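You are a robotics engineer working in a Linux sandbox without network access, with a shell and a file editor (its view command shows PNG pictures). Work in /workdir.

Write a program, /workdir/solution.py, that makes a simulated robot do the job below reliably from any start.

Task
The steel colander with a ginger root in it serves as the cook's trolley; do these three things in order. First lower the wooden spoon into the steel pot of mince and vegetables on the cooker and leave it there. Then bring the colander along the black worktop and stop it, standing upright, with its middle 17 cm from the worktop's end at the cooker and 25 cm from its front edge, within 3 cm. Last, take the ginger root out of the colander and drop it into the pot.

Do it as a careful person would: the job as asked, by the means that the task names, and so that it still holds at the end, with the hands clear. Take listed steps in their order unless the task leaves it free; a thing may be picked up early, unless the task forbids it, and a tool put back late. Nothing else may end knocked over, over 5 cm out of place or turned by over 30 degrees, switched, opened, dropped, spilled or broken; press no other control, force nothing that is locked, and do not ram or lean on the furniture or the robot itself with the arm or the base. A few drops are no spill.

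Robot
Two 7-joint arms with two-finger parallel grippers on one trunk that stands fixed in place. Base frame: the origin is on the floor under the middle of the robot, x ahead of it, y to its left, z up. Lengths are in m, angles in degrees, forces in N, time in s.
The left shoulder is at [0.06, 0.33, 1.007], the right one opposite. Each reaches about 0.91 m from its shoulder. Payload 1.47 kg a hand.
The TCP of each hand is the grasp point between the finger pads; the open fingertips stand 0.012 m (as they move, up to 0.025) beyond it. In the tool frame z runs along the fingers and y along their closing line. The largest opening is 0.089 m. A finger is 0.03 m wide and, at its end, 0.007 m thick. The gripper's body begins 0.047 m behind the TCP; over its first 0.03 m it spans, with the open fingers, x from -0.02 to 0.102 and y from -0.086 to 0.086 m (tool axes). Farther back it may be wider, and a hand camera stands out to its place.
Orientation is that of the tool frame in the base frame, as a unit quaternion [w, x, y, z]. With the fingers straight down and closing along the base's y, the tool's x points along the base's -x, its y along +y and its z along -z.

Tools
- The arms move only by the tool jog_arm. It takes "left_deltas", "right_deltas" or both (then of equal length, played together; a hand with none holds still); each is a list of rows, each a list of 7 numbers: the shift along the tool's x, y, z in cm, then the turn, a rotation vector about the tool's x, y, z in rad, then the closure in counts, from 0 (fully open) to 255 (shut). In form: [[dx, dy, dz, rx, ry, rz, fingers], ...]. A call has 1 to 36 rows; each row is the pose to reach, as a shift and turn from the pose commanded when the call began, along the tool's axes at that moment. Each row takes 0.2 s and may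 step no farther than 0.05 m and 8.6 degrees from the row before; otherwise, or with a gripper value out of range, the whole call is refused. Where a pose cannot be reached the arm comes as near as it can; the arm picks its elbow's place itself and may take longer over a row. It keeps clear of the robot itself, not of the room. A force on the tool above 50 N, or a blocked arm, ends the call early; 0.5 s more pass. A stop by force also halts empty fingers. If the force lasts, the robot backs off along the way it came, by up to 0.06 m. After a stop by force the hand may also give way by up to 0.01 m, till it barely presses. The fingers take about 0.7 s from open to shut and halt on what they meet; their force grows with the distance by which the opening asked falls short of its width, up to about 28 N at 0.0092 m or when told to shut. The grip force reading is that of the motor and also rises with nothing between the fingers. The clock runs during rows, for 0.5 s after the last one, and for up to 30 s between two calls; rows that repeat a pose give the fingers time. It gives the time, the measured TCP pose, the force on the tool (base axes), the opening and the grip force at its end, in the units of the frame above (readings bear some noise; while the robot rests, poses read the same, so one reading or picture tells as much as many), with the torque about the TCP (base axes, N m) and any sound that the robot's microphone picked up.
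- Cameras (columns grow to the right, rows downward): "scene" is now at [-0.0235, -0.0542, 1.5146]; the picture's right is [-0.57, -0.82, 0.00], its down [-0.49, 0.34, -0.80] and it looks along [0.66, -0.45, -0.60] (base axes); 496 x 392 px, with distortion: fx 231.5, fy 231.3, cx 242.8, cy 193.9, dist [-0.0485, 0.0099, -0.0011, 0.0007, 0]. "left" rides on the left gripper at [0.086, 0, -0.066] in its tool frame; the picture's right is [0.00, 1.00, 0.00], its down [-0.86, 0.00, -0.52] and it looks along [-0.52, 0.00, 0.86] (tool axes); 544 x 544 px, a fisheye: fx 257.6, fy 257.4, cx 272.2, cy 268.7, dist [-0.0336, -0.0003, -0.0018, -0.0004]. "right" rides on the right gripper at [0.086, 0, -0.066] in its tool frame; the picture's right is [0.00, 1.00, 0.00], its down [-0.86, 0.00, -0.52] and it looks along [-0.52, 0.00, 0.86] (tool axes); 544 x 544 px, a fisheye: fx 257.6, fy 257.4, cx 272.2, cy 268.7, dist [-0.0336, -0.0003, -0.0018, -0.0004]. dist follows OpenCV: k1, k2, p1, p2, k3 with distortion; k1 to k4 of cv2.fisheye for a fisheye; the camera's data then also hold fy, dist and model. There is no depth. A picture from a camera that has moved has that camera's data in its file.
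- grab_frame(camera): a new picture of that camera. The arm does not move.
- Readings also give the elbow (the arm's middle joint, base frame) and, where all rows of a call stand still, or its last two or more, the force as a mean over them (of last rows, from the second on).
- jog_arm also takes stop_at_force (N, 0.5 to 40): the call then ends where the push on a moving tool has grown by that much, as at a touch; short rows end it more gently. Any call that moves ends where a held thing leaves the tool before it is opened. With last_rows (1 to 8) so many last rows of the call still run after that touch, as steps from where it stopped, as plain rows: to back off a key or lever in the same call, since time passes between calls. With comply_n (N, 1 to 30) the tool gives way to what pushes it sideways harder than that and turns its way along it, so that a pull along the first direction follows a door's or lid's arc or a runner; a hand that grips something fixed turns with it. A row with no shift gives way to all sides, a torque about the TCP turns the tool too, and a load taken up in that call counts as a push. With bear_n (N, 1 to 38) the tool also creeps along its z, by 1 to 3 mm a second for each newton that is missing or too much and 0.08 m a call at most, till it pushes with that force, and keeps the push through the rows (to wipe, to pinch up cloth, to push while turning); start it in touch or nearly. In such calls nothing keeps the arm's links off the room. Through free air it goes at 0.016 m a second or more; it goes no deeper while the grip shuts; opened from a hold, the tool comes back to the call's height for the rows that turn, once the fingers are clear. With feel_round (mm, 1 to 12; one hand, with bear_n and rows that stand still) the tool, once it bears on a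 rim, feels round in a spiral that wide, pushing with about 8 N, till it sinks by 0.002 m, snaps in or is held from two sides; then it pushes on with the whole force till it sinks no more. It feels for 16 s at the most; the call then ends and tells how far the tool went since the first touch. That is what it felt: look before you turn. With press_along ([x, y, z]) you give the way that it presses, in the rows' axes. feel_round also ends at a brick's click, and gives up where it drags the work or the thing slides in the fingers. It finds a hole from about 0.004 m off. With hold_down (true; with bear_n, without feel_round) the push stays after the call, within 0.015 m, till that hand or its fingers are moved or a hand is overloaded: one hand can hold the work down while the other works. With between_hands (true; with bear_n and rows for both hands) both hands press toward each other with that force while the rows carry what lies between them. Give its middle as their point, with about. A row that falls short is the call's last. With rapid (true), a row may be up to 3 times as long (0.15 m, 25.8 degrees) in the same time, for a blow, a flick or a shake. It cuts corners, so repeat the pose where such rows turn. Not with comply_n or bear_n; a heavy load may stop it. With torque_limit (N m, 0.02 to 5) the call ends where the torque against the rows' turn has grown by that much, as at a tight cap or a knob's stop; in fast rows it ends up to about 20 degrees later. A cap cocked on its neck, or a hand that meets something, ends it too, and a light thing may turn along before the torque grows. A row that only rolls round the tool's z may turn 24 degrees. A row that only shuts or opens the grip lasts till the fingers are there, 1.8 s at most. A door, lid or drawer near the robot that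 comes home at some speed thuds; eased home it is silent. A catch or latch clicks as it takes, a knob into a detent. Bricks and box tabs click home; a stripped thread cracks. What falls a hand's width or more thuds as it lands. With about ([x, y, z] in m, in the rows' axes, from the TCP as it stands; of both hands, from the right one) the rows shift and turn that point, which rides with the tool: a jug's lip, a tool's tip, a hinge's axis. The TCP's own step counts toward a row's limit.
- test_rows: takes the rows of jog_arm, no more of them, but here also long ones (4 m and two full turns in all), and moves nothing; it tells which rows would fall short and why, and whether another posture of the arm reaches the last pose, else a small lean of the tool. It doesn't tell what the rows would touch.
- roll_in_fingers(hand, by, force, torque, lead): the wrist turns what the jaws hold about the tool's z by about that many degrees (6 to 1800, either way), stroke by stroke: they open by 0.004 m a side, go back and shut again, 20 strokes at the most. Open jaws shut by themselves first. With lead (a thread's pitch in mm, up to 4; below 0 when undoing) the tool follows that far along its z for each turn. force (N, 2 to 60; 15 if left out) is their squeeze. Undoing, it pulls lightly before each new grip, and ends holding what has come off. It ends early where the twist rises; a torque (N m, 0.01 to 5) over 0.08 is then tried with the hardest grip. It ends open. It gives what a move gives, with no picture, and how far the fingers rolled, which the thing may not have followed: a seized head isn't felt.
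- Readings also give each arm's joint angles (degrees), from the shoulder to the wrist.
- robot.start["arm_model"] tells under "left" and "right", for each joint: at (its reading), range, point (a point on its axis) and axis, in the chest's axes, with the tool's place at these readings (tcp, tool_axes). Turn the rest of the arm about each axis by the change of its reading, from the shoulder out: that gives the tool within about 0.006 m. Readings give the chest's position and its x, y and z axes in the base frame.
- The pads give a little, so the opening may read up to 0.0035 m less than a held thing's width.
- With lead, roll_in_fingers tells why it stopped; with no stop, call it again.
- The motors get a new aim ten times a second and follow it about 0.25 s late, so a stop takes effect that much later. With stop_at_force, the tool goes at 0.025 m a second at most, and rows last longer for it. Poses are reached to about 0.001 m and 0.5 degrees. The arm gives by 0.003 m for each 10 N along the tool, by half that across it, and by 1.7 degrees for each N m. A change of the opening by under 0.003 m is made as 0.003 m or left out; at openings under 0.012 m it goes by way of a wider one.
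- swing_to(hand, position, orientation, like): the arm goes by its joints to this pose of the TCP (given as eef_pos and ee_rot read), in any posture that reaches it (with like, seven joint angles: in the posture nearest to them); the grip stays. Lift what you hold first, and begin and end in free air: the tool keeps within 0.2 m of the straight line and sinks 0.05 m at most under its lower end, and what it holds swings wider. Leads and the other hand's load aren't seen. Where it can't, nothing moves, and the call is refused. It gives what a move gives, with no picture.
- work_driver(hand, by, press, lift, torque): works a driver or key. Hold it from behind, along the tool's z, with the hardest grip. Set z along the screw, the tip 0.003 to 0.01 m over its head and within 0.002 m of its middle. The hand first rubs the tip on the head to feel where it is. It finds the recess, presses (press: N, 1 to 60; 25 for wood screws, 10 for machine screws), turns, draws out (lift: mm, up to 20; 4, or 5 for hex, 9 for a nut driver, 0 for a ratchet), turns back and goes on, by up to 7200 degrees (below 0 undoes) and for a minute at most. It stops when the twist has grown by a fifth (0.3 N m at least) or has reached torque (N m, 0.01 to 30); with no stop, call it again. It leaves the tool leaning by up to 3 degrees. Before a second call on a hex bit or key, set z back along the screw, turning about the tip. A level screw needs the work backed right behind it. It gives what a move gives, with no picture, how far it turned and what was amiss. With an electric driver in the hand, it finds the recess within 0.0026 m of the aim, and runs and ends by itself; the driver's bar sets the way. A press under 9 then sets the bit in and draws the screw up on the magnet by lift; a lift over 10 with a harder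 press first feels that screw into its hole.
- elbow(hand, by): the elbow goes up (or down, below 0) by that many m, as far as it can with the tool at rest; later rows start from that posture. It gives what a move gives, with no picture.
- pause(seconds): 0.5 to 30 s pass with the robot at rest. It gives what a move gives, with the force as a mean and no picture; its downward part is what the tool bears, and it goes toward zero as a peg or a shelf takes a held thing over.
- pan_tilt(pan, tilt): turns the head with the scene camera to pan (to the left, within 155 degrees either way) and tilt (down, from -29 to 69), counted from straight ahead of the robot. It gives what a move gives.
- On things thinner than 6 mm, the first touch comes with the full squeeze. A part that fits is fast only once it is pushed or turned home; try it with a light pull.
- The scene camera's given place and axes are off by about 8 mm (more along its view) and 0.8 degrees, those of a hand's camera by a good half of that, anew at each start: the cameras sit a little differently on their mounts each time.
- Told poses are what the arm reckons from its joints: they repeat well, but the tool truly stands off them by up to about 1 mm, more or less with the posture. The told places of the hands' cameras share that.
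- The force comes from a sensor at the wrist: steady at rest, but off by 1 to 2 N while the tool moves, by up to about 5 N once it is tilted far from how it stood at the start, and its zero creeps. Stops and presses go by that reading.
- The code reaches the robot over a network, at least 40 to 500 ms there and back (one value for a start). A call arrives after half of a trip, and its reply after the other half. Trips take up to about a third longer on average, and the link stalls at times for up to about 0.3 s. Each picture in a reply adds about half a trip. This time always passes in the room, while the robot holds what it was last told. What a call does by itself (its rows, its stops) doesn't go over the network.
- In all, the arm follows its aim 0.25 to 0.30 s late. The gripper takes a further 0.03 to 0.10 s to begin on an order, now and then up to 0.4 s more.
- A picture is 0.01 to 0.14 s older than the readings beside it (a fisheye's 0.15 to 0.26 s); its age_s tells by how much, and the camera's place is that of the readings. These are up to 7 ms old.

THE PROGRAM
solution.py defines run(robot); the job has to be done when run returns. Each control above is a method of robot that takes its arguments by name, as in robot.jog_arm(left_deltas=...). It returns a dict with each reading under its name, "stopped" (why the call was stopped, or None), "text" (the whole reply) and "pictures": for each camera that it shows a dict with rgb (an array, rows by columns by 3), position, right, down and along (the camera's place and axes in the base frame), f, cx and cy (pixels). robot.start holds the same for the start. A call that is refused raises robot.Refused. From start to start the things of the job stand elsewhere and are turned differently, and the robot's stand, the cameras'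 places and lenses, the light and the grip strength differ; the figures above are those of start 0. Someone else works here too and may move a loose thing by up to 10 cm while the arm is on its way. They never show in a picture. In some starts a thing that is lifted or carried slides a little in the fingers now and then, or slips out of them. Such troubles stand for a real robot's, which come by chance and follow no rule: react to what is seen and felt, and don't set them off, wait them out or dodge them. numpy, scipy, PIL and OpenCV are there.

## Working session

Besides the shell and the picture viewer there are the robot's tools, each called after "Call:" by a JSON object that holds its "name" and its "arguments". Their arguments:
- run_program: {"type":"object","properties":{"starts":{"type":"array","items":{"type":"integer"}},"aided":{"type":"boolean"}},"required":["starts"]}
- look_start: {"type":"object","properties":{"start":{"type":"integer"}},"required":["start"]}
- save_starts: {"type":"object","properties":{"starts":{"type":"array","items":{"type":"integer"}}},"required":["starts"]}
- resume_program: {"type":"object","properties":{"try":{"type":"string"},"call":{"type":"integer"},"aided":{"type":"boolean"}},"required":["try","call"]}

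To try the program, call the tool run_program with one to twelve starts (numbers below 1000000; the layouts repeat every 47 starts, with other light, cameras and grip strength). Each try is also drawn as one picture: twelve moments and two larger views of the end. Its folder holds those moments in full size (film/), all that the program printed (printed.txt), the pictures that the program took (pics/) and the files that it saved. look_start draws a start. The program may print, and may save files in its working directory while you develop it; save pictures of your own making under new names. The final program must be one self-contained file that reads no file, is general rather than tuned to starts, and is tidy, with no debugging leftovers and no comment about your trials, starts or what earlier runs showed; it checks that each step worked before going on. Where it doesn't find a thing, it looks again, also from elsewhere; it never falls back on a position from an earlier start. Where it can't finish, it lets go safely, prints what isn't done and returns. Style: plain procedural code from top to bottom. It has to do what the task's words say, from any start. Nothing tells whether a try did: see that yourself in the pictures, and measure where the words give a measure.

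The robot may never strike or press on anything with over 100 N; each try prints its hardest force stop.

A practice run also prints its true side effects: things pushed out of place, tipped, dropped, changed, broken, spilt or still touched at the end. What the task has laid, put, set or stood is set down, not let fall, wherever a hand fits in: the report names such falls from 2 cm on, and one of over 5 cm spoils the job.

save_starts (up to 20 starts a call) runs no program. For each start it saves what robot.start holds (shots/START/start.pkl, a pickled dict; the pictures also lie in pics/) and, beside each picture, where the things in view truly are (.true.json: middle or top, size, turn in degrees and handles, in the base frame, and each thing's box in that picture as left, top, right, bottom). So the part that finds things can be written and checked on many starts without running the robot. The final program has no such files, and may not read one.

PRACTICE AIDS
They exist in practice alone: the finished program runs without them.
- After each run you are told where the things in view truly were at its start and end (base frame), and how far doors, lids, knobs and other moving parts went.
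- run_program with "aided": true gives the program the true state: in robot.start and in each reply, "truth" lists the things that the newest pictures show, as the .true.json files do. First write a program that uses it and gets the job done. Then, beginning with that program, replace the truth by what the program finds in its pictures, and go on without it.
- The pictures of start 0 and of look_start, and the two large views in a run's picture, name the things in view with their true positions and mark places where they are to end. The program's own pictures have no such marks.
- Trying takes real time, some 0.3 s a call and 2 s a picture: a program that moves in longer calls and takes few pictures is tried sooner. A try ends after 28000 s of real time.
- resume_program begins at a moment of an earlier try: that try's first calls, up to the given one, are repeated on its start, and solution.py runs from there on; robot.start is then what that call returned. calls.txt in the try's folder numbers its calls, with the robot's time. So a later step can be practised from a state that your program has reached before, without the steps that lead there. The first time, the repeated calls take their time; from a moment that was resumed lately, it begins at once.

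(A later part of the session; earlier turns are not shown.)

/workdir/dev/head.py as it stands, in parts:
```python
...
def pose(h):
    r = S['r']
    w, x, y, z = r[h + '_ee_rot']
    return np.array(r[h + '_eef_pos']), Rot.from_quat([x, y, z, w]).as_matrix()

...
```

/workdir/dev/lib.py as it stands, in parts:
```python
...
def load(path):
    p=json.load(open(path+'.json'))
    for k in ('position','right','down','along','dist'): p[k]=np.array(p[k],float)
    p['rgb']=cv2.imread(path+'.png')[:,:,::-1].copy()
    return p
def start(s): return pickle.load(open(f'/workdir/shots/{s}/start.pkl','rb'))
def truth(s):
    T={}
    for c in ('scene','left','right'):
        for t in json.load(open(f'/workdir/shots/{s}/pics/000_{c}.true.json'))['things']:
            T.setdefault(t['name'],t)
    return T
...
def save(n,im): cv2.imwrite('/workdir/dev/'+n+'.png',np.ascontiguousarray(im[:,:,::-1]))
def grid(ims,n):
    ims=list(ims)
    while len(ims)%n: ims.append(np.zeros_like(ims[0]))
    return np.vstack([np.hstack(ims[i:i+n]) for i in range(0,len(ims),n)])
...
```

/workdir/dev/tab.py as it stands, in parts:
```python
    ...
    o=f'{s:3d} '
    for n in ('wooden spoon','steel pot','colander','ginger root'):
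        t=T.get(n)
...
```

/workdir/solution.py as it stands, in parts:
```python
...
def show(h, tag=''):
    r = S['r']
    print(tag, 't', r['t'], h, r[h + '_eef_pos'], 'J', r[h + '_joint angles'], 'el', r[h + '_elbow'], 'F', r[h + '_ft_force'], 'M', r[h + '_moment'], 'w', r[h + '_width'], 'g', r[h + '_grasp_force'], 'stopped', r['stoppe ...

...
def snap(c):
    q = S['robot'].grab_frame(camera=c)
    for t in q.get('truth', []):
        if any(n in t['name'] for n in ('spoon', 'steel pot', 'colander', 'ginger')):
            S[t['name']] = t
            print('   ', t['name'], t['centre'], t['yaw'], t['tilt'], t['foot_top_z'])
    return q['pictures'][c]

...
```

```bash
cd /workdir; cat > dev/p1.py <<'E'
"""Spoon into the pot, colander along the worktop, ginger out of the colander into the pot.

Every place comes from the hand cameras; only sizes and heights of the kitchen are given.
A pose is [x, y, z, yaw, lean, roll]: yaw is the heading of the hand's camera side, lean
tips the fingers toward that side, and with no lean and no roll they point straight down.
"""
import cv2
import numpy as np
from scipy import ndimage, signal
from scipy.spatial.transform import Rotation

# The kitchen (m)
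TOP = 0.92
DEPTH = 0.70
RIM = 1.045
FOOD = 0.955
POT_RADIUS = 0.139
COLANDER_RADIUS = 0.118
COLANDER_FOOT = 0.06
COLANDER_FLOOR = 0.938
COLANDER_WALL = ([0.055, 0.08, 0.097, 0.105, 0.108], [0.938, 0.96, 0.98, 1.0, RIM])
SPOON_LENGTH = 0.318
SPOON_HALF_WIDTH = ([0, 0.005, 0.015, 0.035, 0.055, 0.08, 0.11, 0.16, 0.318],
                    [0.003, 0.01, 0.017, 0.022, 0.02, 0.013, 0.009, 0.007, 0.007])
SPOON_HALF_THICK = 0.006
GINGER_HEIGHT = 0.028
GOAL_FROM_END = 0.17
GOAL_FROM_FRONT = 0.25

# The robot (m, degrees)
SHOULDER = {'left': np.array([0.06, 0.33, 1.007]), 'right': np.array([0.06, -0.33, 1.007])}
OTHER = {'left': 'right', 'right': 'left'}
OPEN = 0.0888
CAMERA_IN_TOOL = np.array([0.086, 0.0, -0.066])
LOOK_DOWN = 31.0
MAX_STRETCH = 0.644
MAX_TWIST = 140.0
UP = np.array([0.0, 0.0, 1.0])


# ---------------------------------------------------------------- geometry

def wrap(angle):
    return (np.asarray(angle) + 180.0) % 360.0 - 180.0


def heading(angle):
    a = np.radians(angle)
    return np.stack([np.cos(a), np.sin(a), np.zeros_like(a)], -1)


def bearing(vector):
    vector = np.asarray(vector)
    return np.degrees(np.arctan2(vector[..., 1], vector[..., 0]))


def norm(vector):
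    return np.linalg.norm(vector, axis=-1)


def at_height(point, z):
    return np.array([point[0], point[1], z])


def ramp(value, low, high):
    return np.clip((value - low) / (high - low), 0.0, 1.0)


def combinations(*choices):
    return [grid.ravel() for grid in np.meshgrid(*choices, indexing='ij')]


def turned(yaw, lean, roll):
    """Axes whose x has this heading, is raised by lean, and is then rolled about."""
    angles = np.stack(np.broadcast_arrays(yaw, -np.asarray(lean), roll), -1)
    return Rotation.from_euler('ZYX', angles, degrees=True).as_matrix()


def tool_axes(pose):
    return turned(pose[..., 3], pose[..., 4], pose[..., 5]) * [1.0, -1.0, -1.0]


def pose_of(position, axes):
    angles = Rotation.from_matrix(axes * [1.0, -1.0, -1.0]).as_euler('ZYX', degrees=True)
    return np.concatenate([position, angles * [1.0, -1.0, 1.0]], -1)


def shifted(pose, shift):
    return np.concatenate([pose[..., :3] + shift, pose[..., 3:]], -1)


def fingertip(opening):
    """How far the fingertips stand beyond the TCP; they swing forward as they shut."""
    return np.sqrt(0.055 ** 2 - (opening / 2 - 0.009) ** 2) - 0.030


def box_points(x, y, z, step=0.014):
    sides = [np.linspace(a, b, int(np.ceil(abs(b - a) / step)) + 1) for a, b in (x, y, z)]
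    points = np.stack(combinations(*sides), -1)
    return points[((points == points.min(0)) | (points == points.max(0))).any(1)]


def finger_points(opening, side):
    """Outline of one finger with its linkage, in the tool frame."""
    inner, tip = opening / 2, fingertip(opening)
    knee = np.array([0.0, 0.052 + 0.39 * opening, -0.04 - 0.34 * opening])
    link = np.vstack([np.linspace([0.0, inner + 0.012, tip - 0.04], knee, 4),
                      np.linspace(knee, [0.0, 0.052, -0.088], 3)])
    points = np.vstack([box_points((-0.016, 0.016), (inner, inner + 0.007), (tip - 0.01, tip)),
                        box_points((-0.016, 0.016), (inner, inner + 0.013), (tip - 0.045, tip - 0.01)),
                        link + [0.009, 0, 0], link - [0.009, 0, 0]])
    return points * [1, side, 1]


def hand_points(opening):
    """Outline of fingers, body, camera, sensor box and wrist, in the tool frame."""
    return np.vstack([finger_points(opening, 1), finger_points(opening, -1),
                      box_points((-0.025, 0.025), (-0.05, 0.05), (-0.09, -0.047), 0.025),
                      box_points((-0.034, 0.034), (-0.048, 0.048), (-0.16, -0.1), 0.035),
                      box_points((0.07, 0.103), (-0.016, 0.016), (-0.098, -0.06), 0.02),
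                      box_points((-0.06, -0.035), (-0.016, 0.016), (-0.12, -0.08), 0.04),
                      box_points((-0.045, 0.045), (-0.045, 0.045), (-0.28, -0.19), 0.045)])


def stretch(hand, pose):
    """Least distance from the shoulder to the wrist's centre that this pose needs."""
    fingers = tool_axes(pose)[..., 2]
    to_wrist = pose[..., :3] - 0.247 * fingers - SHOULDER[hand]
    along = (to_wrist * fingers).sum(-1)
    return np.hypot(along, np.sqrt(np.maximum(norm(to_wrist) ** 2 - along ** 2, 0.0)) - 0.076)


def twist(hand, pose):
    """Turn of the last joint away from its middle, with the elbow up."""
    return wrap(pose[..., 3] - bearing(pose[..., :3] - SHOULDER[hand]))


def strain(hand, pose):
    """How awkward a pose is for the arm; infinite where it is out of reach."""
    far, turn = stretch(hand, pose), np.abs(twist(hand, pose))
    near = norm((pose[..., :3] - 0.15 * tool_axes(pose)[..., 2] - SHOULDER[hand])[..., :2])
    cost = 2.5 * ramp(far, 0.59, MAX_STRETCH) ** 2 + ramp(turn, 70, MAX_TWIST) ** 2
    cost = cost + 2 * ramp(-near, -0.27, -0.16) ** 2
    return np.where((far > MAX_STRETCH) | (turn > MAX_TWIST) | (near < 0.16), np.inf, cost)


def within_reach(hand, pose):
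    """The pose, drawn in toward the shoulder as far as the arm needs."""
    inward = -heading(bearing(pose[:3] - SHOULDER[hand]))
    tries = shifted(np.tile(pose, (120, 1)), np.arange(120)[:, None] * 0.005 * inward)
    return tries[np.argmax(stretch(hand, tries) <= MAX_STRETCH)]


# ---------------------------------------------------------------- pictures

def project(pic, points):
    """Pixels of base-frame points in a hand camera's fisheye picture."""
    offset = points - pic['position']
    x, y, z = offset @ pic['right'], offset @ pic['down'], offset @ pic['along']
    radius = np.hypot(x, y) + 1e-9
    angle = np.minimum(np.arctan2(radius, z), 1.5)
    scale = angle * np.polyval([*pic['dist'][::-1], 1.0], angle ** 2) / radius
    return np.stack([pic['cx'] + pic['f'] * x * scale, pic['cy'] + pic['fy'] * y * scale], -1)


def sample(pic, layer, points):
    pixels = project(pic, points)
    values = ndimage.map_coordinates(pic[layer], [pixels[..., 1].ravel(), pixels[..., 0].ravel()], order=1)
    return values.reshape(pixels.shape[:-1])


def with_layers(picture, pose, opening):
    """Adds layers to a picture: not hidden by the hand, brightness, tan colour, bare worktop."""
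    pic = {key: np.asarray(picture[key], float)
           for key in ('position', 'right', 'down', 'along', 'f', 'fy', 'cx', 'cy', 'dist')}
    rgb = np.asarray(picture['rgb'], np.float32)
    rows, columns = rgb.shape[:2]
    seen = np.zeros((rows, columns), np.uint8)
    cv2.circle(seen, (columns // 2, rows // 2), columns // 2 - 6, 1, -1)
    lit = rgb[seen > 0]
    bright = lit[lit.max(1) >= np.percentile(lit.max(1), 80)] + 1.0
    bright = bright[bright.min(1) / bright.max(1) >= np.median(bright.min(1) / bright.max(1)) - 0.1]
    white = np.median(bright / bright[:, 1:2], 0) * np.percentile(bright[:, 1], 60)
    body = box_points((-0.025, 0.025), (-0.052, 0.052), (-0.075, -0.047))
    for part in (finger_points(opening, 1), finger_points(opening, -1), body):
        hull = cv2.convexHull(project(pic, pose[:3] + part @ tool_axes(pose).T).astype(np.int32))
        cv2.fillConvexPoly(seen, hull, 0)
        cv2.polylines(seen, [hull], True, 0, 9)
    colour = cv2.GaussianBlur(rgb / white.astype(np.float32), (0, 0), 0.7)
    red, green, blue = colour[..., 0], colour[..., 1], colour[..., 2]
    hue = (green - blue) / np.maximum(red - blue, 0.02)
    smooth = cv2.GaussianBlur(colour, (0, 0), 1.2)
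    value, chroma = smooth.max(2), smooth.max(2) - smooth.min(2)
    pic['seen'] = seen.astype(np.float32)
    pic['grey'] = np.log(colour.mean(2) + 0.1)
    pic['tan'] = ramp((red - blue) / (red + 0.12), 0.2, 0.36) * ramp(hue, 0.2, 0.35) * ramp(-hue, -0.9, -0.78)
    pic['vivid'] = ramp(chroma / (value + 0.08), 0.15, 0.3)
    pic['bare'] = ((value < 0.5) & (chroma < 0.04 + 0.08 * value)).astype(np.float32)
    return pic


def plane_points(centre, half, step):
    """A level square of points; the first index runs along x, the second along y."""
    offsets = np.arange(-round(half / step), round(half / step) + 1) * step
    x, y = np.meshgrid(offsets, offsets, indexing='ij')
    return centre + np.stack([x, y, np.zeros_like(x)], -1)


# ---------------------------------------------------------------- finding things

def rim_scores(pic, points, radius, step):
    """For each point, how well the picture's edges follow a rim of this radius around it."""
    seen = (ndimage.minimum_filter(sample(pic, 'seen', points), 3) > 0.99).astype(float)
    dx, dy = np.gradient(ndimage.gaussian_filter(sample(pic, 'grey', points), 0.001 / step), step)
    edge = (dx + 1j * dy) ** 2 / (dx ** 2 + dy ** 2 + 25.0 ** 2) * seen
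    around = plane_points(np.zeros(3), radius + 0.006, step)
    ring = ramp(-np.abs(norm(around) - radius + 0.004), -0.007, -0.004)
    ring /= ring.sum()
    along = ring * np.exp(-2j * np.radians(bearing(around)))
    share = signal.fftconvolve(seen, ring, 'same')
    return signal.fftconvolve(edge, along, 'same').real / np.maximum(share, 0.55)


def find_vessel(pic, radius, holds_food, near=None):
    """Middle of the rim of the upright pot or colander, and the score of the fit."""
    centre, half = (pic['position'], 0.72) if near is None else (near, 0.3)
    points = plane_points(at_height(centre, RIM), half, 0.003)
    scores = rim_scores(pic, points, radius, 0.003)
    best = (None, 0.0)
    for _ in range(4):
        peak = np.unravel_index(scores.argmax(), scores.shape)
        middle, score = points[peak], scores[peak]
        scores[norm(points - middle) < 0.03] = 0
        inside = plane_points(middle, 0.07, 0.005)
        seen = sample(pic, 'seen', inside)
        food = (sample(pic, 'vivid', inside) * seen).sum() / (seen.sum() + 1e-6)
        if score < 0.2 or (food > 0.55) != holds_food:
            continue
        close = plane_points(middle, radius + 0.03, 0.001)
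        fine = rim_scores(pic, close, radius, 0.001) * (norm(close - middle) < 0.012)
        if fine.max() > max(best[1], 0.25):
            best = (close[np.unravel_index(fine.argmax(), fine.shape)], fine.max())
    return best


def find_pot(pic, near=None):
    return find_vessel(pic, POT_RADIUS, True, near)


def find_colander(pic, near=None):
    return find_vessel(pic, COLANDER_RADIUS, False, near)


def find_handles(pic, colander):
    """Heading of the line through the colander's two wire handles."""
    angles = np.arange(0.0, 360.0, 3.0)
    out, across = heading(angles)[:, None], heading(angles + 90)[:, None]
    wire = np.array([[0.146, y, 1, 0] for y in np.linspace(-0.02, 0.02, 7)]
                    + [[x, y, 0, 1] for x in (0.124, 0.13, 0.136) for y in (-0.031, 0.031)])
    points = at_height(colander, RIM - 0.004) + wire[:, :1] * out + wire[:, 1:2] * across
    normal = wire[:, 2:3] * out + wire[:, 3:] * across
    grey = np.array([sample(pic, 'grey', points + d * normal) for d in (-0.008, -0.002, 0, 0.002, 0.008)])
    ridge = np.clip(grey[1:4].max(0) - np.maximum(grey[0], grey[4]), 0, 0.5)
    score = (ridge * sample(pic, 'seen', points)).mean(1).reshape(2, -1).sum(0)
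    return angles[score.argmax()]


def spoon_scores(pic, tips, directions, gap):
    """How well spoons with these bowl tips and directions fit the tan parts of the picture."""
    stations = np.linspace(0.008, SPOON_LENGTH - 0.008, 24)
    width = np.interp(stations, *SPOON_HALF_WIDTH)[:, None]
    line = tips[:, None] + stations[:, None] * directions[:, None]
    across = np.cross(line - pic['position'], directions[:, None])
    across /= norm(across)[..., None]
    ends = np.stack([tips, tips + SPOON_LENGTH * directions], 1)
    outward = np.stack([-directions, directions], 1)
    border = np.concatenate([line + width * across, line - width * across, ends, ends], 1)
    normal = np.concatenate([across, -across, outward, outward], 1)
    inner, outer = border - np.minimum(gap, 0.006) * normal, border + gap * normal
    seen = sample(pic, 'seen', inner) * sample(pic, 'seen', outer)
    contrast = (sample(pic, 'tan', inner) - sample(pic, 'tan', outer)) * seen
    return contrast.sum(1) / np.maximum(seen.sum(1), 0.6 * seen.shape[1])


def climb(score, start, steps, rounds=5):
    """Coarse-to-fine search for the values with the highest score."""
    moves = np.stack(combinations(*[[0, -1, 1, -2, 2]] * len(start)), -1) * steps
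    best = np.array(start, float)
    for level in range(rounds):
        scores = score(best + moves * 0.6 ** level, 0.6 ** level)
        best = best + moves[scores.argmax()] * 0.6 ** level
    return best, scores.max()


def find_spoon(pic, level, near=None):
    """The spoon lying on this level: its bowl's tip, the heading to its handle, the score."""
    z, step = level + SPOON_HALF_THICK, 0.004
    centre, half = (pic['position'], 0.6) if near is None else (near, 0.34)
    points = plane_points(at_height(centre, z), half, step)
    tan = (sample(pic, 'tan', points) * sample(pic, 'seen', points)).astype(np.float32)
    around = plane_points(np.zeros(3), SPOON_LENGTH / 2 + 0.02, step)
    rough = []
    for angle in np.arange(0.0, 360.0, 4.0):
        along = around @ heading(angle) + SPOON_LENGTH / 2
        width = np.interp(along, *SPOON_HALF_WIDTH)
        outside = np.maximum(np.abs(around @ heading(angle + 90)) - width,
                             np.abs(along - SPOON_LENGTH / 2) - SPOON_LENGTH / 2)
        body, halo = (outside < 0) / np.sqrt(width), (outside > 0.004) & (outside < 0.016)
        kernel = (body / body.sum() - halo / halo.sum()).astype(np.float32)
        match = cv2.filter2D(tan, -1, kernel, borderType=cv2.BORDER_CONSTANT)
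        peak = np.unravel_index(match.argmax(), match.shape)
        rough.append((match[peak], *points[peak][:2], angle))

    def tips(values):
        middles = np.stack([values[..., 0], values[..., 1], np.full_like(values[..., 0], z)], -1)
        return middles - SPOON_LENGTH / 2 * heading(values[..., 2])

    def score(values, scale):
        return spoon_scores(pic, tips(values), heading(values[:, 2]), 0.002 + 0.004 * scale)

    _, x, y, angle = max(rough)
    fits = [climb(score, [x, y, angle + flip], [0.005, 0.005, 1.5]) for flip in (0, 180)]
    values, best = max(fits, key=lambda fit: fit[1])
    return tips(values), float(wrap(values[2])), best


def find_ginger(pic, level, near, radius):
    """Outline points of the ginger lying on this level within radius of near, or None."""
    step = 0.0015
    points = plane_points(at_height(near, level + GINGER_HEIGHT / 2), radius + 0.07, step)
    seen = sample(pic, 'seen', points) > 0.5
    mask = ndimage.binary_opening((sample(pic, 'tan', points) > 0.5) & seen, iterations=3)
    labels, count = ndimage.label(ndimage.binary_fill_holes(mask))
    best, least = None, 1.0
    for label in range(1, count + 1):
        blob = labels == label
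        shape = points[blob]
        if len(shape) * step ** 2 < 0.001 or norm((shape.mean(0) - near)[:2]) > radius:
            continue
        halo = ndimage.binary_dilation(blob, iterations=6) & ~ndimage.binary_dilation(blob, iterations=3)
        spans = np.ptp(shape @ heading(np.arange(0, 180, 10)).T, axis=0)
        misfit = max(abs(np.log(len(shape) * step ** 2 / 0.0036)) / 0.55, abs(spans.max() - 0.097) / 0.028,
                     abs(spans.min() - 0.06) / 0.028, sample(pic, 'tan', points[halo]).mean() / 0.4,
                     1.0 - seen[halo].mean() + 0.85 * (~seen[halo]).any())
        if misfit < least:
            best, least = shape, misfit
    return best


def edge_scores(pics, inside, outward, distances):
    """For lines at these distances from a point on the worktop: where bare black meets lighter."""
    along = np.arange(-0.55, 0.55, 0.01)[:, None] * heading(outward + 90)
    offsets = np.arange(distances[0] - 0.06, distances[-1] + 0.011, 0.002)
    points = at_height(inside, TOP) + offsets[:, None, None] * heading(outward) + along
    total = np.zeros(len(distances))
    index = np.round((distances - offsets[0]) / 0.002).astype(int)
    for pic in pics:
        seen = (sample(pic, 'seen', points) > 0.99) * (norm(points - pic['position']) < 0.75)
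        grey = sample(pic, 'grey', points)
        bare = ndimage.uniform_filter1d(sample(pic, 'bare', points) * seen, 27, axis=0)
        rise = ramp(grey[index + 2] - grey[index - 2], 0.08, 0.6) * seen[index + 2] * seen[index - 2]
        total += (rise * ramp(bare[index - 16], 0.6, 0.9)).sum(1) * 0.01
    return total


def find_worktop(pics, inside):
    """The worktop's front corner at the cooker and the heading from its front to the wall."""
    distances = np.arange(0.03, 0.7, 0.002)
    fits = []
    for angle in np.arange(-9.0, 9.1, 1.0):
        front = edge_scores(pics, inside, angle + 180, distances)
        end = edge_scores(pics, inside, angle + 90, distances)
        fits.append((front.max() + end.max(), angle, front, end))
    _, angle, front, end = max(fits, key=lambda fit: fit[0])
    if min(front.max(), end.max()) < 0.12:
        return None
    front, end = (np.average(distances, weights=(s > 0.7 * s.max()) * s
                             * (np.abs(distances - distances[s.argmax()]) < 0.012)) for s in (front, end))
    steel_strip = 0.008
    corner = at_height(inside, TOP) + front * heading(angle + 180) + (end + steel_strip) * heading(angle + 90)
    return corner, angle
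E
cd dev; cat > t1.py <<'E'
import sys,time
from lib import start,truth,save,grid,load
from p1 import *
def rpose(r,h):
    w,x,y,z=r[h+'_ee_rot']; return pose_of(np.array(r[h+'_eef_pos']),Rotation.from_quat([x,y,z,w]).as_matrix())
for s in range(0,47):
    d=start(s);T=truth(s)
    pics={h:with_layers(d['pictures'][h],rpose(d,h),d[h+'_width']) for h in ('left','right')}
    o=f'{s:2d} ';t0=time.time()
    for h,p in pics.items():
        for n,f in (('steel pot',find_pot),('colander',find_colander)):
            c,sc=f(p)
            o+=f' {n[-3:]} '+('--------' if c is None else f'{norm((c-T[n]["centre"])[:2])*1000:3.0f} {sc:.2f}')
            if n=='colander': o+=' h'+('---' if c is None else f'{find_handles(p,c):3.0f}')
        tip,a,sc=find_spoon(p,TOP)
        m=tip+0.159*heading(a)
        o+=f' sp {norm((m-T["wooden spoon"]["centre"])[:2])*1000:3.0f} {wrap(a+180-T["wooden spoon"]["yaw"]):6.1f} {sc:.2f} |'
    K=np.array(T['colander']['centre']); t1=time.time()
    w=find_worktop(list(pics.values()),K)
    o+=' top '+('none' if w is None else f'{np.round((w[0]-K-[-.15,.33,0])[:2]*1000)} {w[1]}')
    print(o,f'{t1-t0:.1f} {time.time()-t1:.1f}',flush=True)
E
python t1.py
```

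```text
 0  pot   3 0.34 der 554 0.38 h 48 sp   6   -0.2 0.65 | pot  22 0.42 der  10 0.63 h 90 sp   9   -0.6 0.50 | top [-4.  5.] 0.0 1.7 0.7
 1  pot   9 0.60 der 530 0.38 h174 sp   9    0.0 0.62 | pot 942 0.44 der 310 0.66 h 69 sp  13    0.5 0.46 | top [ 2. -2.] 0.0 1.5 0.6
 2  pot -------- der 651 0.41 h 54 sp  10   -0.5 0.46 | pot  29 0.32 der  14 0.63 h 90 sp  14   -0.4 0.56 | top [-13.  -5.] 0.0 1.3 1.1
 3  pot  10 0.41 der 525 0.39 h135 sp   9    0.9 0.55 | pot   7 0.40 der   9 0.58 h 90 sp   5    0.2 0.48 | top [-6. 29.] 0.0 1.4 0.9
 4  pot   1 0.53 der 523 0.40 h132 sp   6    0.2 0.55 | pot  11 0.38 der  17 0.60 h114 sp   6  174.4 0.44 | top [-13.   3.] 0.0 1.5 0.8
 5  pot   8 0.46 der 521 0.42 h132 sp  10    0.8 0.59 | pot -------- der  11 0.61 h 90 sp   8    0.3 0.51 | top [-9.  2.] 0.0 1.4 0.7
 6  pot  12 0.31 der 756 0.36 h135 sp  19   -0.7 0.46 | pot   7 0.43 der   3 0.58 h 90 sp   4   -1.0 0.51 | top [-4. -2.] 0.0 1.7 0.7
 7  pot   5 0.55 der  13 0.51 h 87 sp   6    1.4 0.44 | pot -------- der   1 0.56 h 90 sp   3    0.5 0.47 | top [2. 2.] 0.0 1.4 0.7
 8  pot   6 0.40 der  10 0.43 h 87 sp   5    0.5 0.52 | pot   7 0.45 der 296 0.60 h 72 sp   2   -0.2 0.49 | top [-7. -0.] 0.0 1.8 0.6
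 9  pot  12 0.36 der 538 0.39 h135 sp   4    1.0 0.50 | pot   9 0.49 der   7 0.61 h 90 sp   8    0.7 0.52 | top [ 4. -3.] 0.0 1.6 0.7
10  pot  16 0.44 der 540 0.37 h 93 sp   5    0.0 0.53 | pot   7 0.45 der   8 0.63 h117 sp   9   -0.4 0.50 | top [8. 1.] 0.0 1.5 0.7
11  pot  31 0.40 der 548 0.39 h117 sp  15    0.5 0.53 | pot -------- der   6 0.64 h 90 sp   5    1.3 0.58 | top [-7. -8.] 0.0 1.4 0.7
12  pot   6 0.34 der 537 0.40 h 51 sp   2    1.9 0.54 | pot   4 0.42 der 295 0.57 h138 sp   9   -0.2 0.44 | top [-9.  0.] 0.0 1.5 0.7
13  pot  14 0.52 der  13 0.41 h 87 sp  10    0.9 0.52 | pot 922 0.33 der   6 0.62 h 90 sp   7   -0.1 0.49 | top [-0. -2.] 0.0 1.5 0.7
14  pot   9 0.43 der  28 0.39 h 84 sp   7   -0.2 0.54 | pot  32 0.39 der  10 0.64 h 90 sp   1    0.4 0.49 | top [-3.  7.] 0.0 1.5 0.7
15  pot   6 0.40 der 534 0.39 h 87 sp   2   -0.1 0.51 | pot   8 0.43 der   2 0.71 h 90 sp   3    0.1 0.49 | top [3. 1.] 0.0 1.4 0.9
16  pot   6 0.42 der 549 0.39 h 99 sp   3   -1.1 0.53 | pot  11 0.42 der   7 0.61 h 90 sp  11   -1.1 0.47 | top [  1. -30.] 0.0 1.9 0.6
17  pot  11 0.40 der 526 0.37 h135 sp   8    0.5 0.61 | pot -------- der   7 0.64 h 90 sp   7   -0.6 0.54 | top [8. 1.] 0.0 1.4 0.6
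18  pot   9 0.54 der  20 0.48 h 90 sp  16    0.8 0.56 | pot -------- der   8 0.59 h 87 sp  10   -0.9 0.43 | top [-8. 23.] 0.0 1.4 0.7
19  pot  15 0.29 der 551 0.39 h 48 sp   4    0.1 0.55 | pot -------- der  12 0.57 h 90 sp   7    0.6 0.59 | top [-9.  1.] 0.0 1.4 0.9
20  pot  16 0.35 der  25 0.41 h 39 sp  10    0.5 0.54 | pot  18 0.34 der  12 0.59 h 90 sp  10   -0.4 0.48 | top [-5.  9.] -1.0 2.0 0.8
21  pot   5 0.47 der  21 0.43 h111 sp  11   -0.9 0.53 | pot -------- der   4 0.59 h 90 sp   9    0.2 0.52 | top [-1. -3.] 0.0 1.4 0.7
22  pot  13 0.52 der   3 0.41 h 87 sp 133  178.9 0.28 | pot -------- der   7 0.59 h 90 sp  21   -0.1 0.43 | top [-2. -2.] 0.0 1.4 0.7
23  pot   8 0.31 der 561 0.40 h126 sp   8    0.7 0.62 | pot  26 0.35 der 293 0.57 h 72 sp   3    1.4 0.53 | top [-4. -1.] 0.0 1.4 0.6
24  pot  13 0.38 der 540 0.38 h 45 sp   8    0.2 0.71 | pot  35 0.38 der  11 0.64 h 90 sp   4   -0.8 0.58 | top [-3.  5.] 0.0 1.5 0.6
25  pot   4 0.54 der   9 0.46 h 90 sp   0   -0.4 0.66 | pot  21 0.43 der   4 0.61 h 90 sp   7    0.2 0.42 | top [-2. 34.] 0.0 1.5 0.7
26  pot   5 0.43 der 532 0.38 h132 sp  31   -0.8 0.51 | pot 938 0.32 der   5 0.64 h 90 sp   6   -0.5 0.50 | top [10.  5.] -2.0 1.5 0.7
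27  pot  12 0.58 der   6 0.57 h 87 sp  20   -6.1 0.29 | pot  19 0.33 der  11 0.58 h 90 sp  13   -0.1 0.43 | top [-13.   1.] 0.0 1.4 0.6
28  pot   5 0.54 der   8 0.57 h 87 sp   5   -0.7 0.55 | pot -------- der   5 0.64 h 90 sp   3    0.8 0.52 | top [-2.  4.] 0.0 1.4 0.7
29  pot  11 0.59 der   5 0.46 h 87 sp   4   -0.7 0.73 | pot   9 0.39 der   9 0.63 h 90 sp   4   -0.7 0.52 | top [ 2. 32.] -1.0 1.4 0.6
30  pot   2 0.52 der  10 0.53 h 90 sp   5   -1.5 0.44 | pot  11 0.37 der   8 0.52 h 90 sp   6    0.1 0.43 | top [-3.  4.] 0.0 1.4 0.6
31  pot   4 0.58 der  10 0.48 h 87 sp   7   -1.0 0.59 | pot  23 0.42 der  13 0.63 h 90 sp  12   -1.7 0.51 | top [-10.   5.] 0.0 1.3 0.6
32  pot  12 0.33 der 544 0.37 h138 sp   7    0.8 0.47 | pot   3 0.45 der  11 0.57 h 87 sp  15   -0.8 0.45 | top [-8.  3.] -1.0 1.4 0.6
33  pot   6 0.52 der  18 0.40 h 60 sp   7   -0.1 0.54 | pot   9 0.36 der   2 0.59 h 90 sp   4   -0.6 0.51 | top [1. 4.] 0.0 1.4 0.6
34  pot   4 0.41 der  10 0.42 h 87 sp   4   -1.1 0.49 | pot -------- der   5 0.57 h 87 sp   3    0.1 0.45 | top [-2. -0.] 0.0 1.4 0.7
35  pot   5 0.58 der   4 0.52 h 87 sp 130  178.8 0.30 | pot  20 0.36 der   9 0.55 h 90 sp  13   -1.1 0.45 | top [-7. -3.] 0.0 2.4 1.2
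36  pot  10 0.52 der  11 0.42 h 90 sp  16    1.9 0.50 | pot 945 0.31 der   6 0.55 h 90 sp   5   -0.7 0.51 | top [-8.  6.] 0.0 2.5 1.1
37  pot  40 0.30 der  10 0.59 h 90 sp  10    1.2 0.56 | pot  19 0.32 der   7 0.70 h 90 sp   4   -0.8 0.69 | top [-6.  2.] 0.0 2.3 1.1
38  pot  10 0.52 der  19 0.59 h 63 sp   9    0.6 0.60 | pot  26 0.33 der   8 0.63 h 90 sp   4    0.0 0.50 | top [-3.  3.] 0.0 2.3 1.1
39  pot  11 0.53 der   7 0.48 h 87 sp  48    0.1 0.45 | pot  12 0.32 der  11 0.65 h 90 sp  12    0.7 0.56 | top [-3. 11.] 0.0 1.6 0.6
40  pot  14 0.37 der 533 0.39 h135 sp  14   -0.7 0.51 | pot  21 0.45 der 290 0.60 h 69 sp   7    0.1 0.42 | top [-8. 27.] 1.0 1.4 0.6
41  pot   6 0.38 der 537 0.39 h 72 sp   4    0.3 0.46 | pot  15 0.51 der 315 0.63 h 69 sp   2    0.3 0.42 | top [-1. -1.] 0.0 1.5 0.6
42  pot  14 0.46 der  18 0.45 h 87 sp   4   -0.7 0.74 | pot -------- der   4 0.61 h 90 sp   6   -1.0 0.52 | top [-2.  5.] 0.0 1.3 0.6
43  pot   1 0.57 der   9 0.43 h 90 sp   7   -0.4 0.76 | pot  14 0.39 der   5 0.64 h 90 sp   2   -0.8 0.50 | top [6. 3.] 0.0 1.4 0.6
44  pot   6 0.53 der   3 0.40 h 87 sp   5    0.9 0.53 | pot  31 0.39 der   6 0.68 h 90 sp  11    0.6 0.68 | top [-4. -5.] 0.0 1.5 0.6
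45  pot   6 0.52 der   1 0.50 h 90 sp   6    0.6 0.68 | pot  10 0.36 der   2 0.61 h 90 sp   7   -0.3 0.46 | top [0. 1.] 0.0 1.4 0.6
46  pot   9 0.38 der 556 0.39 h 48 sp  10    0.4 0.55 | pot  10 0.44 der 310 0.65 h 69 sp  17   -0.2 0.43 | top [-0. -2.] 0.0 1.5 0.6
```

```bash
cd /workdir/dev; python - <<'E'
from lib import start,truth,save,grid,load
from p1 import *
def rpose(r,h):
    w,x,y,z=r[h+'_ee_rot']; return pose_of(np.array(r[h+'_eef_pos']),Rotation.from_quat([x,y,z,w]).as_matrix())
ims=[]
for s,h in ((1,'right'),(0,'left'),(8,'right'),(24,'right'),(37,'left'),(14,'right'),(3,'right'),(40,'right')):
    d=start(s);T=truth(s)
    p=with_layers(d['pictures'][h],rpose(d,h),d[h+'_width'])
    im=d['pictures'][h]['rgb'].copy()
    im[p['seen']==0,2]=160
    im[p['bare']*p['seen']>0,1]+=40
    for f,r,col in ((find_pot,POT_RADIUS,(255,0,0)),(find_colander,COLANDER_RADIUS,(0,255,255))):
        c,sc=f(p)
        if c is not None:
            for q in project(p,c+r*heading(np.arange(0,360,8.))): cv2.circle(im,(int(q[0]),int(q[1])),1,col,-1)
    ims.append(cv2.resize(im,None,fx=.85,fy=.85))
save('v',grid(ims,4))
E
```

```text
(no output)
```

View /workdir/dev/v.png

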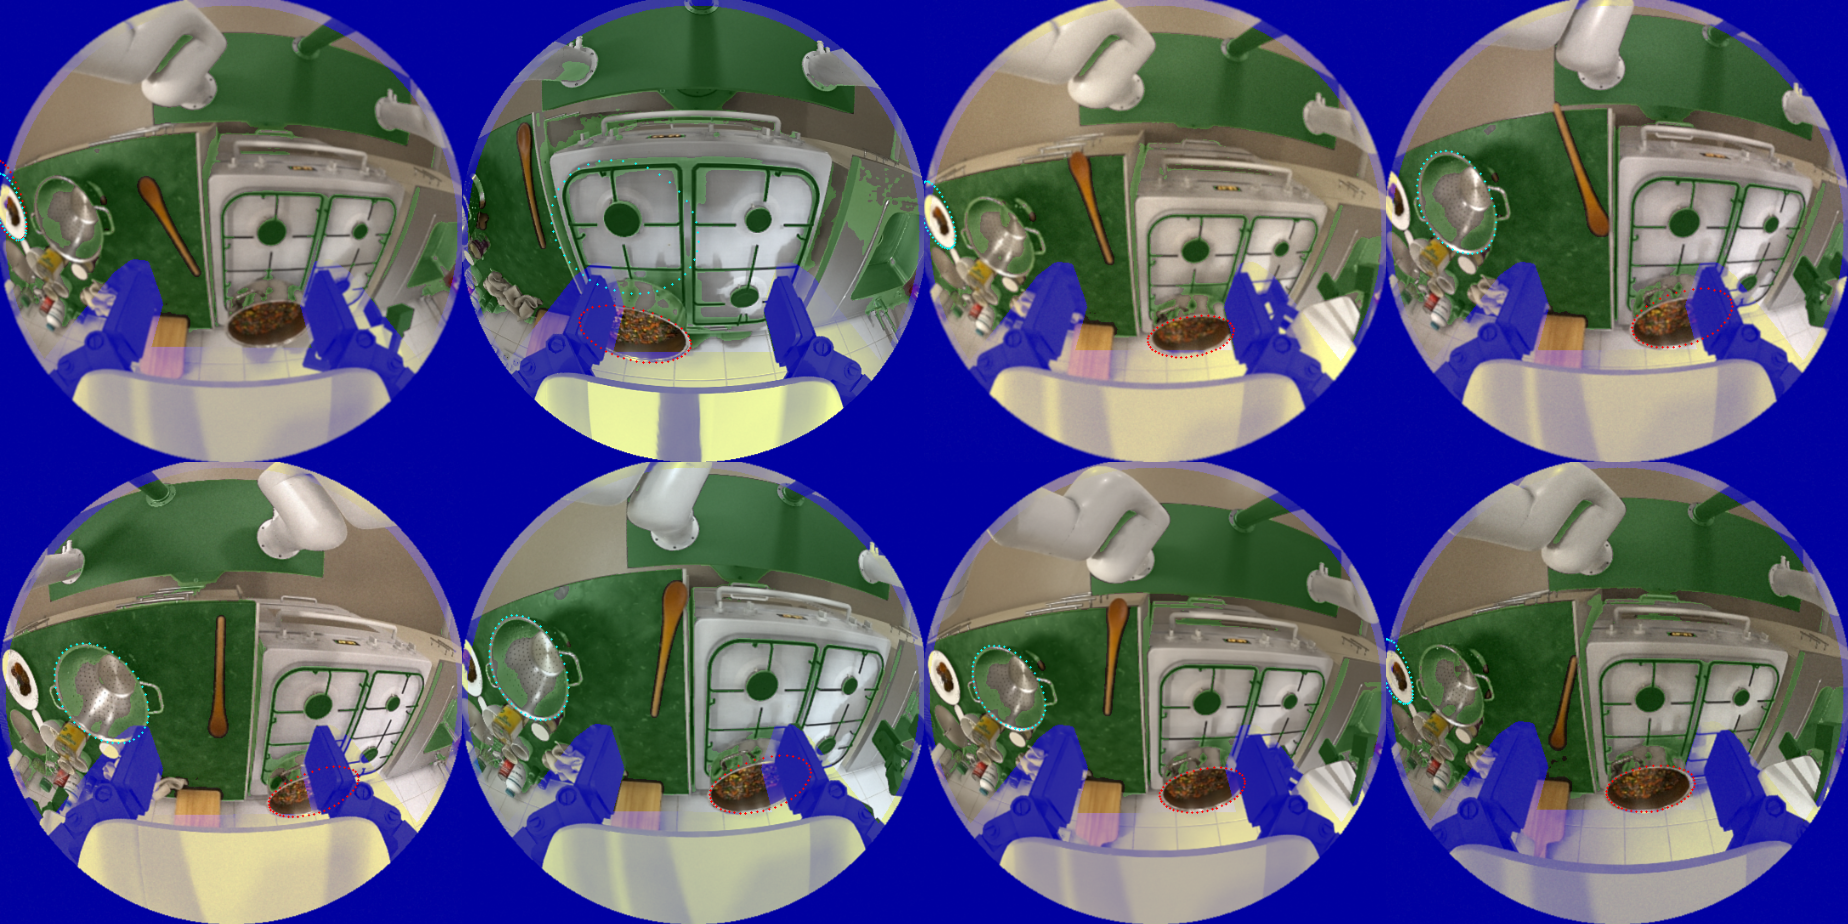

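```bash
cd /workdir; python - <<'E'
s=open('dev/p1.py').read()
s=s.replace("body = box_points((-0.025, 0.025), (-0.052, 0.052), (-0.075, -0.047))","body = box_points((-0.022, 0.022), (-0.052, 0.052), (-0.075, -0.049))")
old=s[s.index("def find_vessel"):s.index("def find_pot")]
new='''def mean_seen(pic, layer, points):
    seen = sample(pic, 'seen', points)
    return (sample(pic, layer, points) * seen).sum() / (seen.sum() + 1e-6)


def find_vessel(pic, radius, holds_food, near=None):
    """Middle of the rim of the upright pot or colander, and the score of the fit."""
    centre, half = (pic['position'], 0.72) if near is None else (near, 0.3)
    points = plane_points(at_height(centre, RIM), half, 0.003)
    scores = rim_scores(pic, points, radius, 0.003)
    around = heading(np.arange(0.0, 360.0, 5.0))
    best = (None, 0.0)
    for _ in range(6):
        peak = np.unravel_index(scores.argmax(), scores.shape)
        middle, score = points[peak], scores[peak]
        scores[norm(points - middle) < 0.03] = 0
        inside = middle + np.linspace(0.3, 0.85, 12)[:, None, None] * radius * around
        if score < 0.2 or (mean_seen(pic, 'vivid', inside) > 0.6) != holds_food:
            continue
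        if mean_seen(pic, 'white', inside[6:]) > (0.15 if holds_food else 0.4):
            continue
        close = plane_points(middle, radius + 0.03, 0.001)
        fine = rim_scores(pic, close, radius, 0.001) * (norm(close - middle) < 0.012)
        if fine.max() > max(best[1], 0.28 if holds_food else 0.38):
            best = (close[np.unravel_index(fine.argmax(), fine.shape)], fine.max())
    return best


'''
s=s.replace(old,new)
s=s.replace("    pic['bare'] =","    pic['white'] = ramp(smooth.min(2), 0.65, 0.8)\n    pic['bare'] =")
open('dev/p1.py','w').write(s)
E
cat > dev/p2.py <<'E'


# ---------------------------------------------------------------- free space

def on_worktop(job, points, margin):
    offset = points - job['corner']
    back, side = offset @ heading(job['square']), offset @ heading(job['square'] - 90)
    return (back > margin) & (back < DEPTH - margin) & (side > margin)


def spoon_line(tip, angle, slope=0.0):
    return tip + np.linspace(0, SPOON_LENGTH, 65)[:, None] * turned(angle, slope, 0.0)[:, 0]


def clutter_heights(job, ground, pics):
    """Height of what stands on the worktop: air is wherever a camera saw bare top through it."""
    levels = np.arange(0.008, 0.3, 0.016)
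    points = ground + levels[:, None, None, None] * UP
    covered, free = np.zeros(points.shape[:-1], bool), np.zeros(points.shape[:-1], bool)
    for pic in pics:
        seen = (sample(pic, 'seen', points) > 0.99) & (points[..., 2] < pic['position'][2] - 0.04)
        covered |= seen
        free |= seen & (sample(pic, 'bare', points) > 0.99)
    solid = covered & ~free
    standing = solid & (np.cumsum(solid, 0) > 0.75 * np.arange(1, len(levels) + 1)[:, None, None])
    heights = ndimage.grey_opening((standing * (levels[:, None, None] + 0.008)).max(0), 2)
    return TOP + heights * on_worktop(job, ground, 0.02)


def free_space(job, centre, half, pics=(), ignore=None, with_colander=True):
    """Distances to the things around centre, leaving out what stands at the points to ignore."""
    step = 0.005
    ground = plane_points(at_height(centre, TOP), half, step)
    heights = clutter_heights(job, ground, pics) if pics else ground[..., 2].copy()
    for point in [] if ignore is None else ignore:
        heights[norm((ground - point)[..., :2]) < 0.017] = TOP
    offset = (ground - job['colander']) * [1, 1, 0]
    radius = norm(offset)
    handles = (radius < 0.152) & (np.abs(offset @ heading(job['handles'] + 90)) < 0.038)
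    heights[(radius < COLANDER_RADIUS + 0.015) | ndimage.binary_dilation(handles, iterations=3)] = TOP
    if with_colander:
        heights[handles] = RIM
        bowl = radius < COLANDER_RADIUS + 0.002
        heights[bowl] = np.interp(radius[bowl], *COLANDER_WALL, left=TOP)
    radius = norm((ground - job['pot'])[..., :2])
    heights[radius < POT_RADIUS + 0.035] = RIM - 0.018
    heights[radius < POT_RADIUS] = RIM
    heights[radius < POT_RADIUS - 0.012] = FOOD
    if job['spoon in pot'] is not None:
        for point, width in zip(spoon_line(*job['spoon in pot']),
                                np.interp(np.linspace(0, SPOON_LENGTH, 65), *SPOON_HALF_WIDTH)):
            under = norm((ground - point)[..., :2]) < width + 0.002
            heights[under] = np.maximum(heights[under], point[2] + SPOON_HALF_THICK)
    heights[(ground - job['corner']) @ heading(job['square']) > DEPTH + 0.01] = 2.0
    levels = TOP + np.arange(70) * step
    solid = (heights[..., None] >= levels) & (heights[..., None] > TOP + 0.004)
    solid[0, 0, 0] = True
    distance = ndimage.distance_transform_edt(~solid, step) - ndimage.distance_transform_edt(solid, step)
    return {'origin': ground[0, 0], 'step': step, 'distance': distance - step / 2}


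def distances(space, points):
    index = (points - space['origin']) / space['step']
    values = ndimage.map_coordinates(space['distance'], index.reshape(-1, 3).T, order=1, cval=0.1)
    return values.reshape(points.shape[:-1])


def clearance(space, poses, outline):
    """Least distance between an outline that rides with the tool and the things around it."""
    points = poses[:, None, :3] + np.einsum('nij,mj->nmi', tool_axes(poses), outline)
    above_top = points[:, outline[:, 2] < -0.035, 2].min(1) - TOP
    return np.minimum(distances(space, points).min(1), above_top)


def cheapest(cost, space, poses, outline, wanted=0.025):
    """Index and cost of the best pose once nearness to things is counted; None if none fits."""
    best, least = None, np.inf
    order = np.argsort(cost)
    for start in range(0, len(order), 200):
        batch = order[start:start + 200]
        if not cost[batch[0]] < least:
            break
        gap = clearance(space, poses[batch], outline)
        total = np.where(gap > 0.001, cost[batch] + 6 * ramp(-gap, -wanted, 0.0) ** 2, np.inf)
        if total.min() < least:
            best, least = batch[total.argmin()], total.min()
    return best, least


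# ---------------------------------------------------------------- moving

def hand_pose(job, hand):
    w, x, y, z = job['reading'][hand + '_ee_rot']
    return pose_of(np.array(job['reading'][hand + '_eef_pos']), Rotation.from_quat([x, y, z, w]).as_matrix())


def opening_of(job, hand):
    return job['reading'][hand + '_width']


def closure(job, hand):
    return int(round(255 * (1 - job['opening'][hand] / OPEN)))


def rows_through(job, hand, poses):
    now = hand_pose(job, hand)
    axes = tool_axes(now)
    shifts = 100 * (poses[:, :3] - now[:3]) @ axes
    turns = Rotation.from_matrix(axes.T @ tool_axes(poses)).as_rotvec()
    return {hand + '_deltas': [[*map(float, row), closure(job, hand)] for row in np.hstack([shifts, turns])]}


def line_to(job, hand, target, step):
    """Poses on the way to target, eased at both ends, turning the way the last joint has room for."""
    start, end = hand_pose(job, hand), np.array(target, float)
    model = job['robot'].start['arm_model'][hand]
    wound = -np.sign(np.dot(model['axis'][6], model['tool_axes'][2])) * job['reading'][hand + '_joint angles'][6]
    start[3] = bearing(start[:3] - SHOULDER[hand]) + wound + wrap(twist(hand, start) - wound)
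    end[3] = bearing(end[:3] - SHOULDER[hand]) + twist(hand, end)
    count = int(np.ceil(max(norm((end - start)[:3]) / step, np.abs(end - start)[3:].sum() / 7.5))) + 2
    ticks = np.arange(1, count + 1)
    speed = np.minimum(np.minimum(ticks, ticks[::-1]) / 2.5, 1.0)
    poses = start + (np.cumsum(speed) / speed.sum())[:, None] * (end - start)
    return np.array([within_reach(hand, pose) for pose in poses])


def is_at(job, hand, pose, distance=0.008, angle=4.0):
    now = hand_pose(job, hand)
    turn = Rotation.from_matrix(tool_axes(now).T @ tool_axes(pose)).magnitude()
    return norm((now - pose)[:3]) < distance and np.degrees(turn) < angle


def move(job, hand, target, step=0.035, touch=None):
    """Goes straight to target; with touch (N) slowly and only as far as a touch. True if it got there."""
    poses = line_to(job, hand, target, step)
    options = {} if touch is None else {'stop_at_force': touch}
    for part in np.array_split(poses, int(np.ceil(len(poses) / 22))):
        job['reading'] = job['robot'].jog_arm(**rows_through(job, hand, part), **options)
        if job['reading']['stopped']:
            return False
    return is_at(job, hand, poses[-1])


def set_fingers(job, hand, opening):
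    job['opening'][hand] = min(opening, OPEN)
    job['reading'] = job['robot'].jog_arm(**{hand + '_deltas': [[0, 0, 0, 0, 0, 0, closure(job, hand)]] * 2})


def rise(job, hand, z):
    now = hand_pose(job, hand)
    return now[2] > z - 0.005 or move(job, hand, shifted(now, (z - now[2]) * UP), 0.03)


def park(job, hand):
    rest = np.array([0.35, 1.12 * SHOULDER[hand][1], 1.3, 0.0, LOOK_DOWN, 0.0])
    job['opening'][hand] = OPEN
    if not is_at(job, hand, rest, 0.03, 10):
        rise(job, hand, RIM + 0.12)
        move(job, hand, rest, 0.045)


def travel(job, hand, target, opening):
    """Takes the empty hand over everything to target, with the other arm out of the way."""
    park(job, OTHER[hand])
    job['opening'][hand] = opening
    safe = RIM + 0.09
    if norm((hand_pose(job, hand) - target)[:2]) > 0.05 or abs(wrap(hand_pose(job, hand)[3] - target[3])) > 20:
        rise(job, hand, safe)
        if target[2] < safe:
            move(job, hand, shifted(target, (safe - target[2]) * UP), 0.045)
    return move(job, hand, target, 0.045)


def lower(job, hand, target, touch=3.0):
    """Feels straight down to target; returns how far above it something stopped the hand."""
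    move(job, hand, target, 0.01, touch)
    return hand_pose(job, hand)[2] - target[2]


# ---------------------------------------------------------------- looking

def take_picture(job, hand):
    job['reading'] = job['robot'].grab_frame(camera=hand)
    pic = with_layers(job['reading']['pictures'][hand], hand_pose(job, hand), opening_of(job, hand))
    job['pics'].append(pic)
    return pic


def look_at(job, point, height, hand=None):
    """A picture from straight above point, or as near to that as the arm gets."""
    hand = hand or min(SHOULDER, key=lambda side: norm(point - SHOULDER[side]))
    yaw = bearing(point - SHOULDER[hand])
    distance = max(norm((point - SHOULDER[hand])[:2]) - 0.04, 0.34)
    pose = np.array([*at_height(SHOULDER[hand] + distance * heading(yaw), height), yaw, LOOK_DOWN, 0.0])
    travel(job, hand, within_reach(hand, shifted(pose, -tool_axes(pose) @ CAMERA_IN_TOOL)), OPEN)
    return take_picture(job, hand)


def lookouts(first):
    """Places to look at: the likely one, then around it, then all along the kitchen."""
    around = [] if first is None else [first] + [first + 0.12 * heading(a) for a in (180, 90, 270, 0)]
    return around + [np.array([0.5, y, TOP]) for y in (-0.6, -0.3, 0.0, 0.3, 0.6)]


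def locate_pot(job, hand=None):
    for place in lookouts(job['pot']):
        pot, score = find_pot(look_at(job, place, RIM + 0.29, hand))
        if score > 0.35:
            job['pot'] = pot
            return True
    return False


def note_colander(job, pic, near=None):
    colander, score = find_colander(pic, near)
    if score > 0.45:
        job['colander'], job['handles'] = colander, find_handles(pic, colander)
    return score > 0.45


def locate_colander(job, hand=None):
    return any(note_colander(job, look_at(job, place, RIM + 0.28, hand)) for place in lookouts(job['colander']))


def survey(job):
    """Finds the pot, the colander and the worktop's edges. True if all were found."""
    for hand in SHOULDER:
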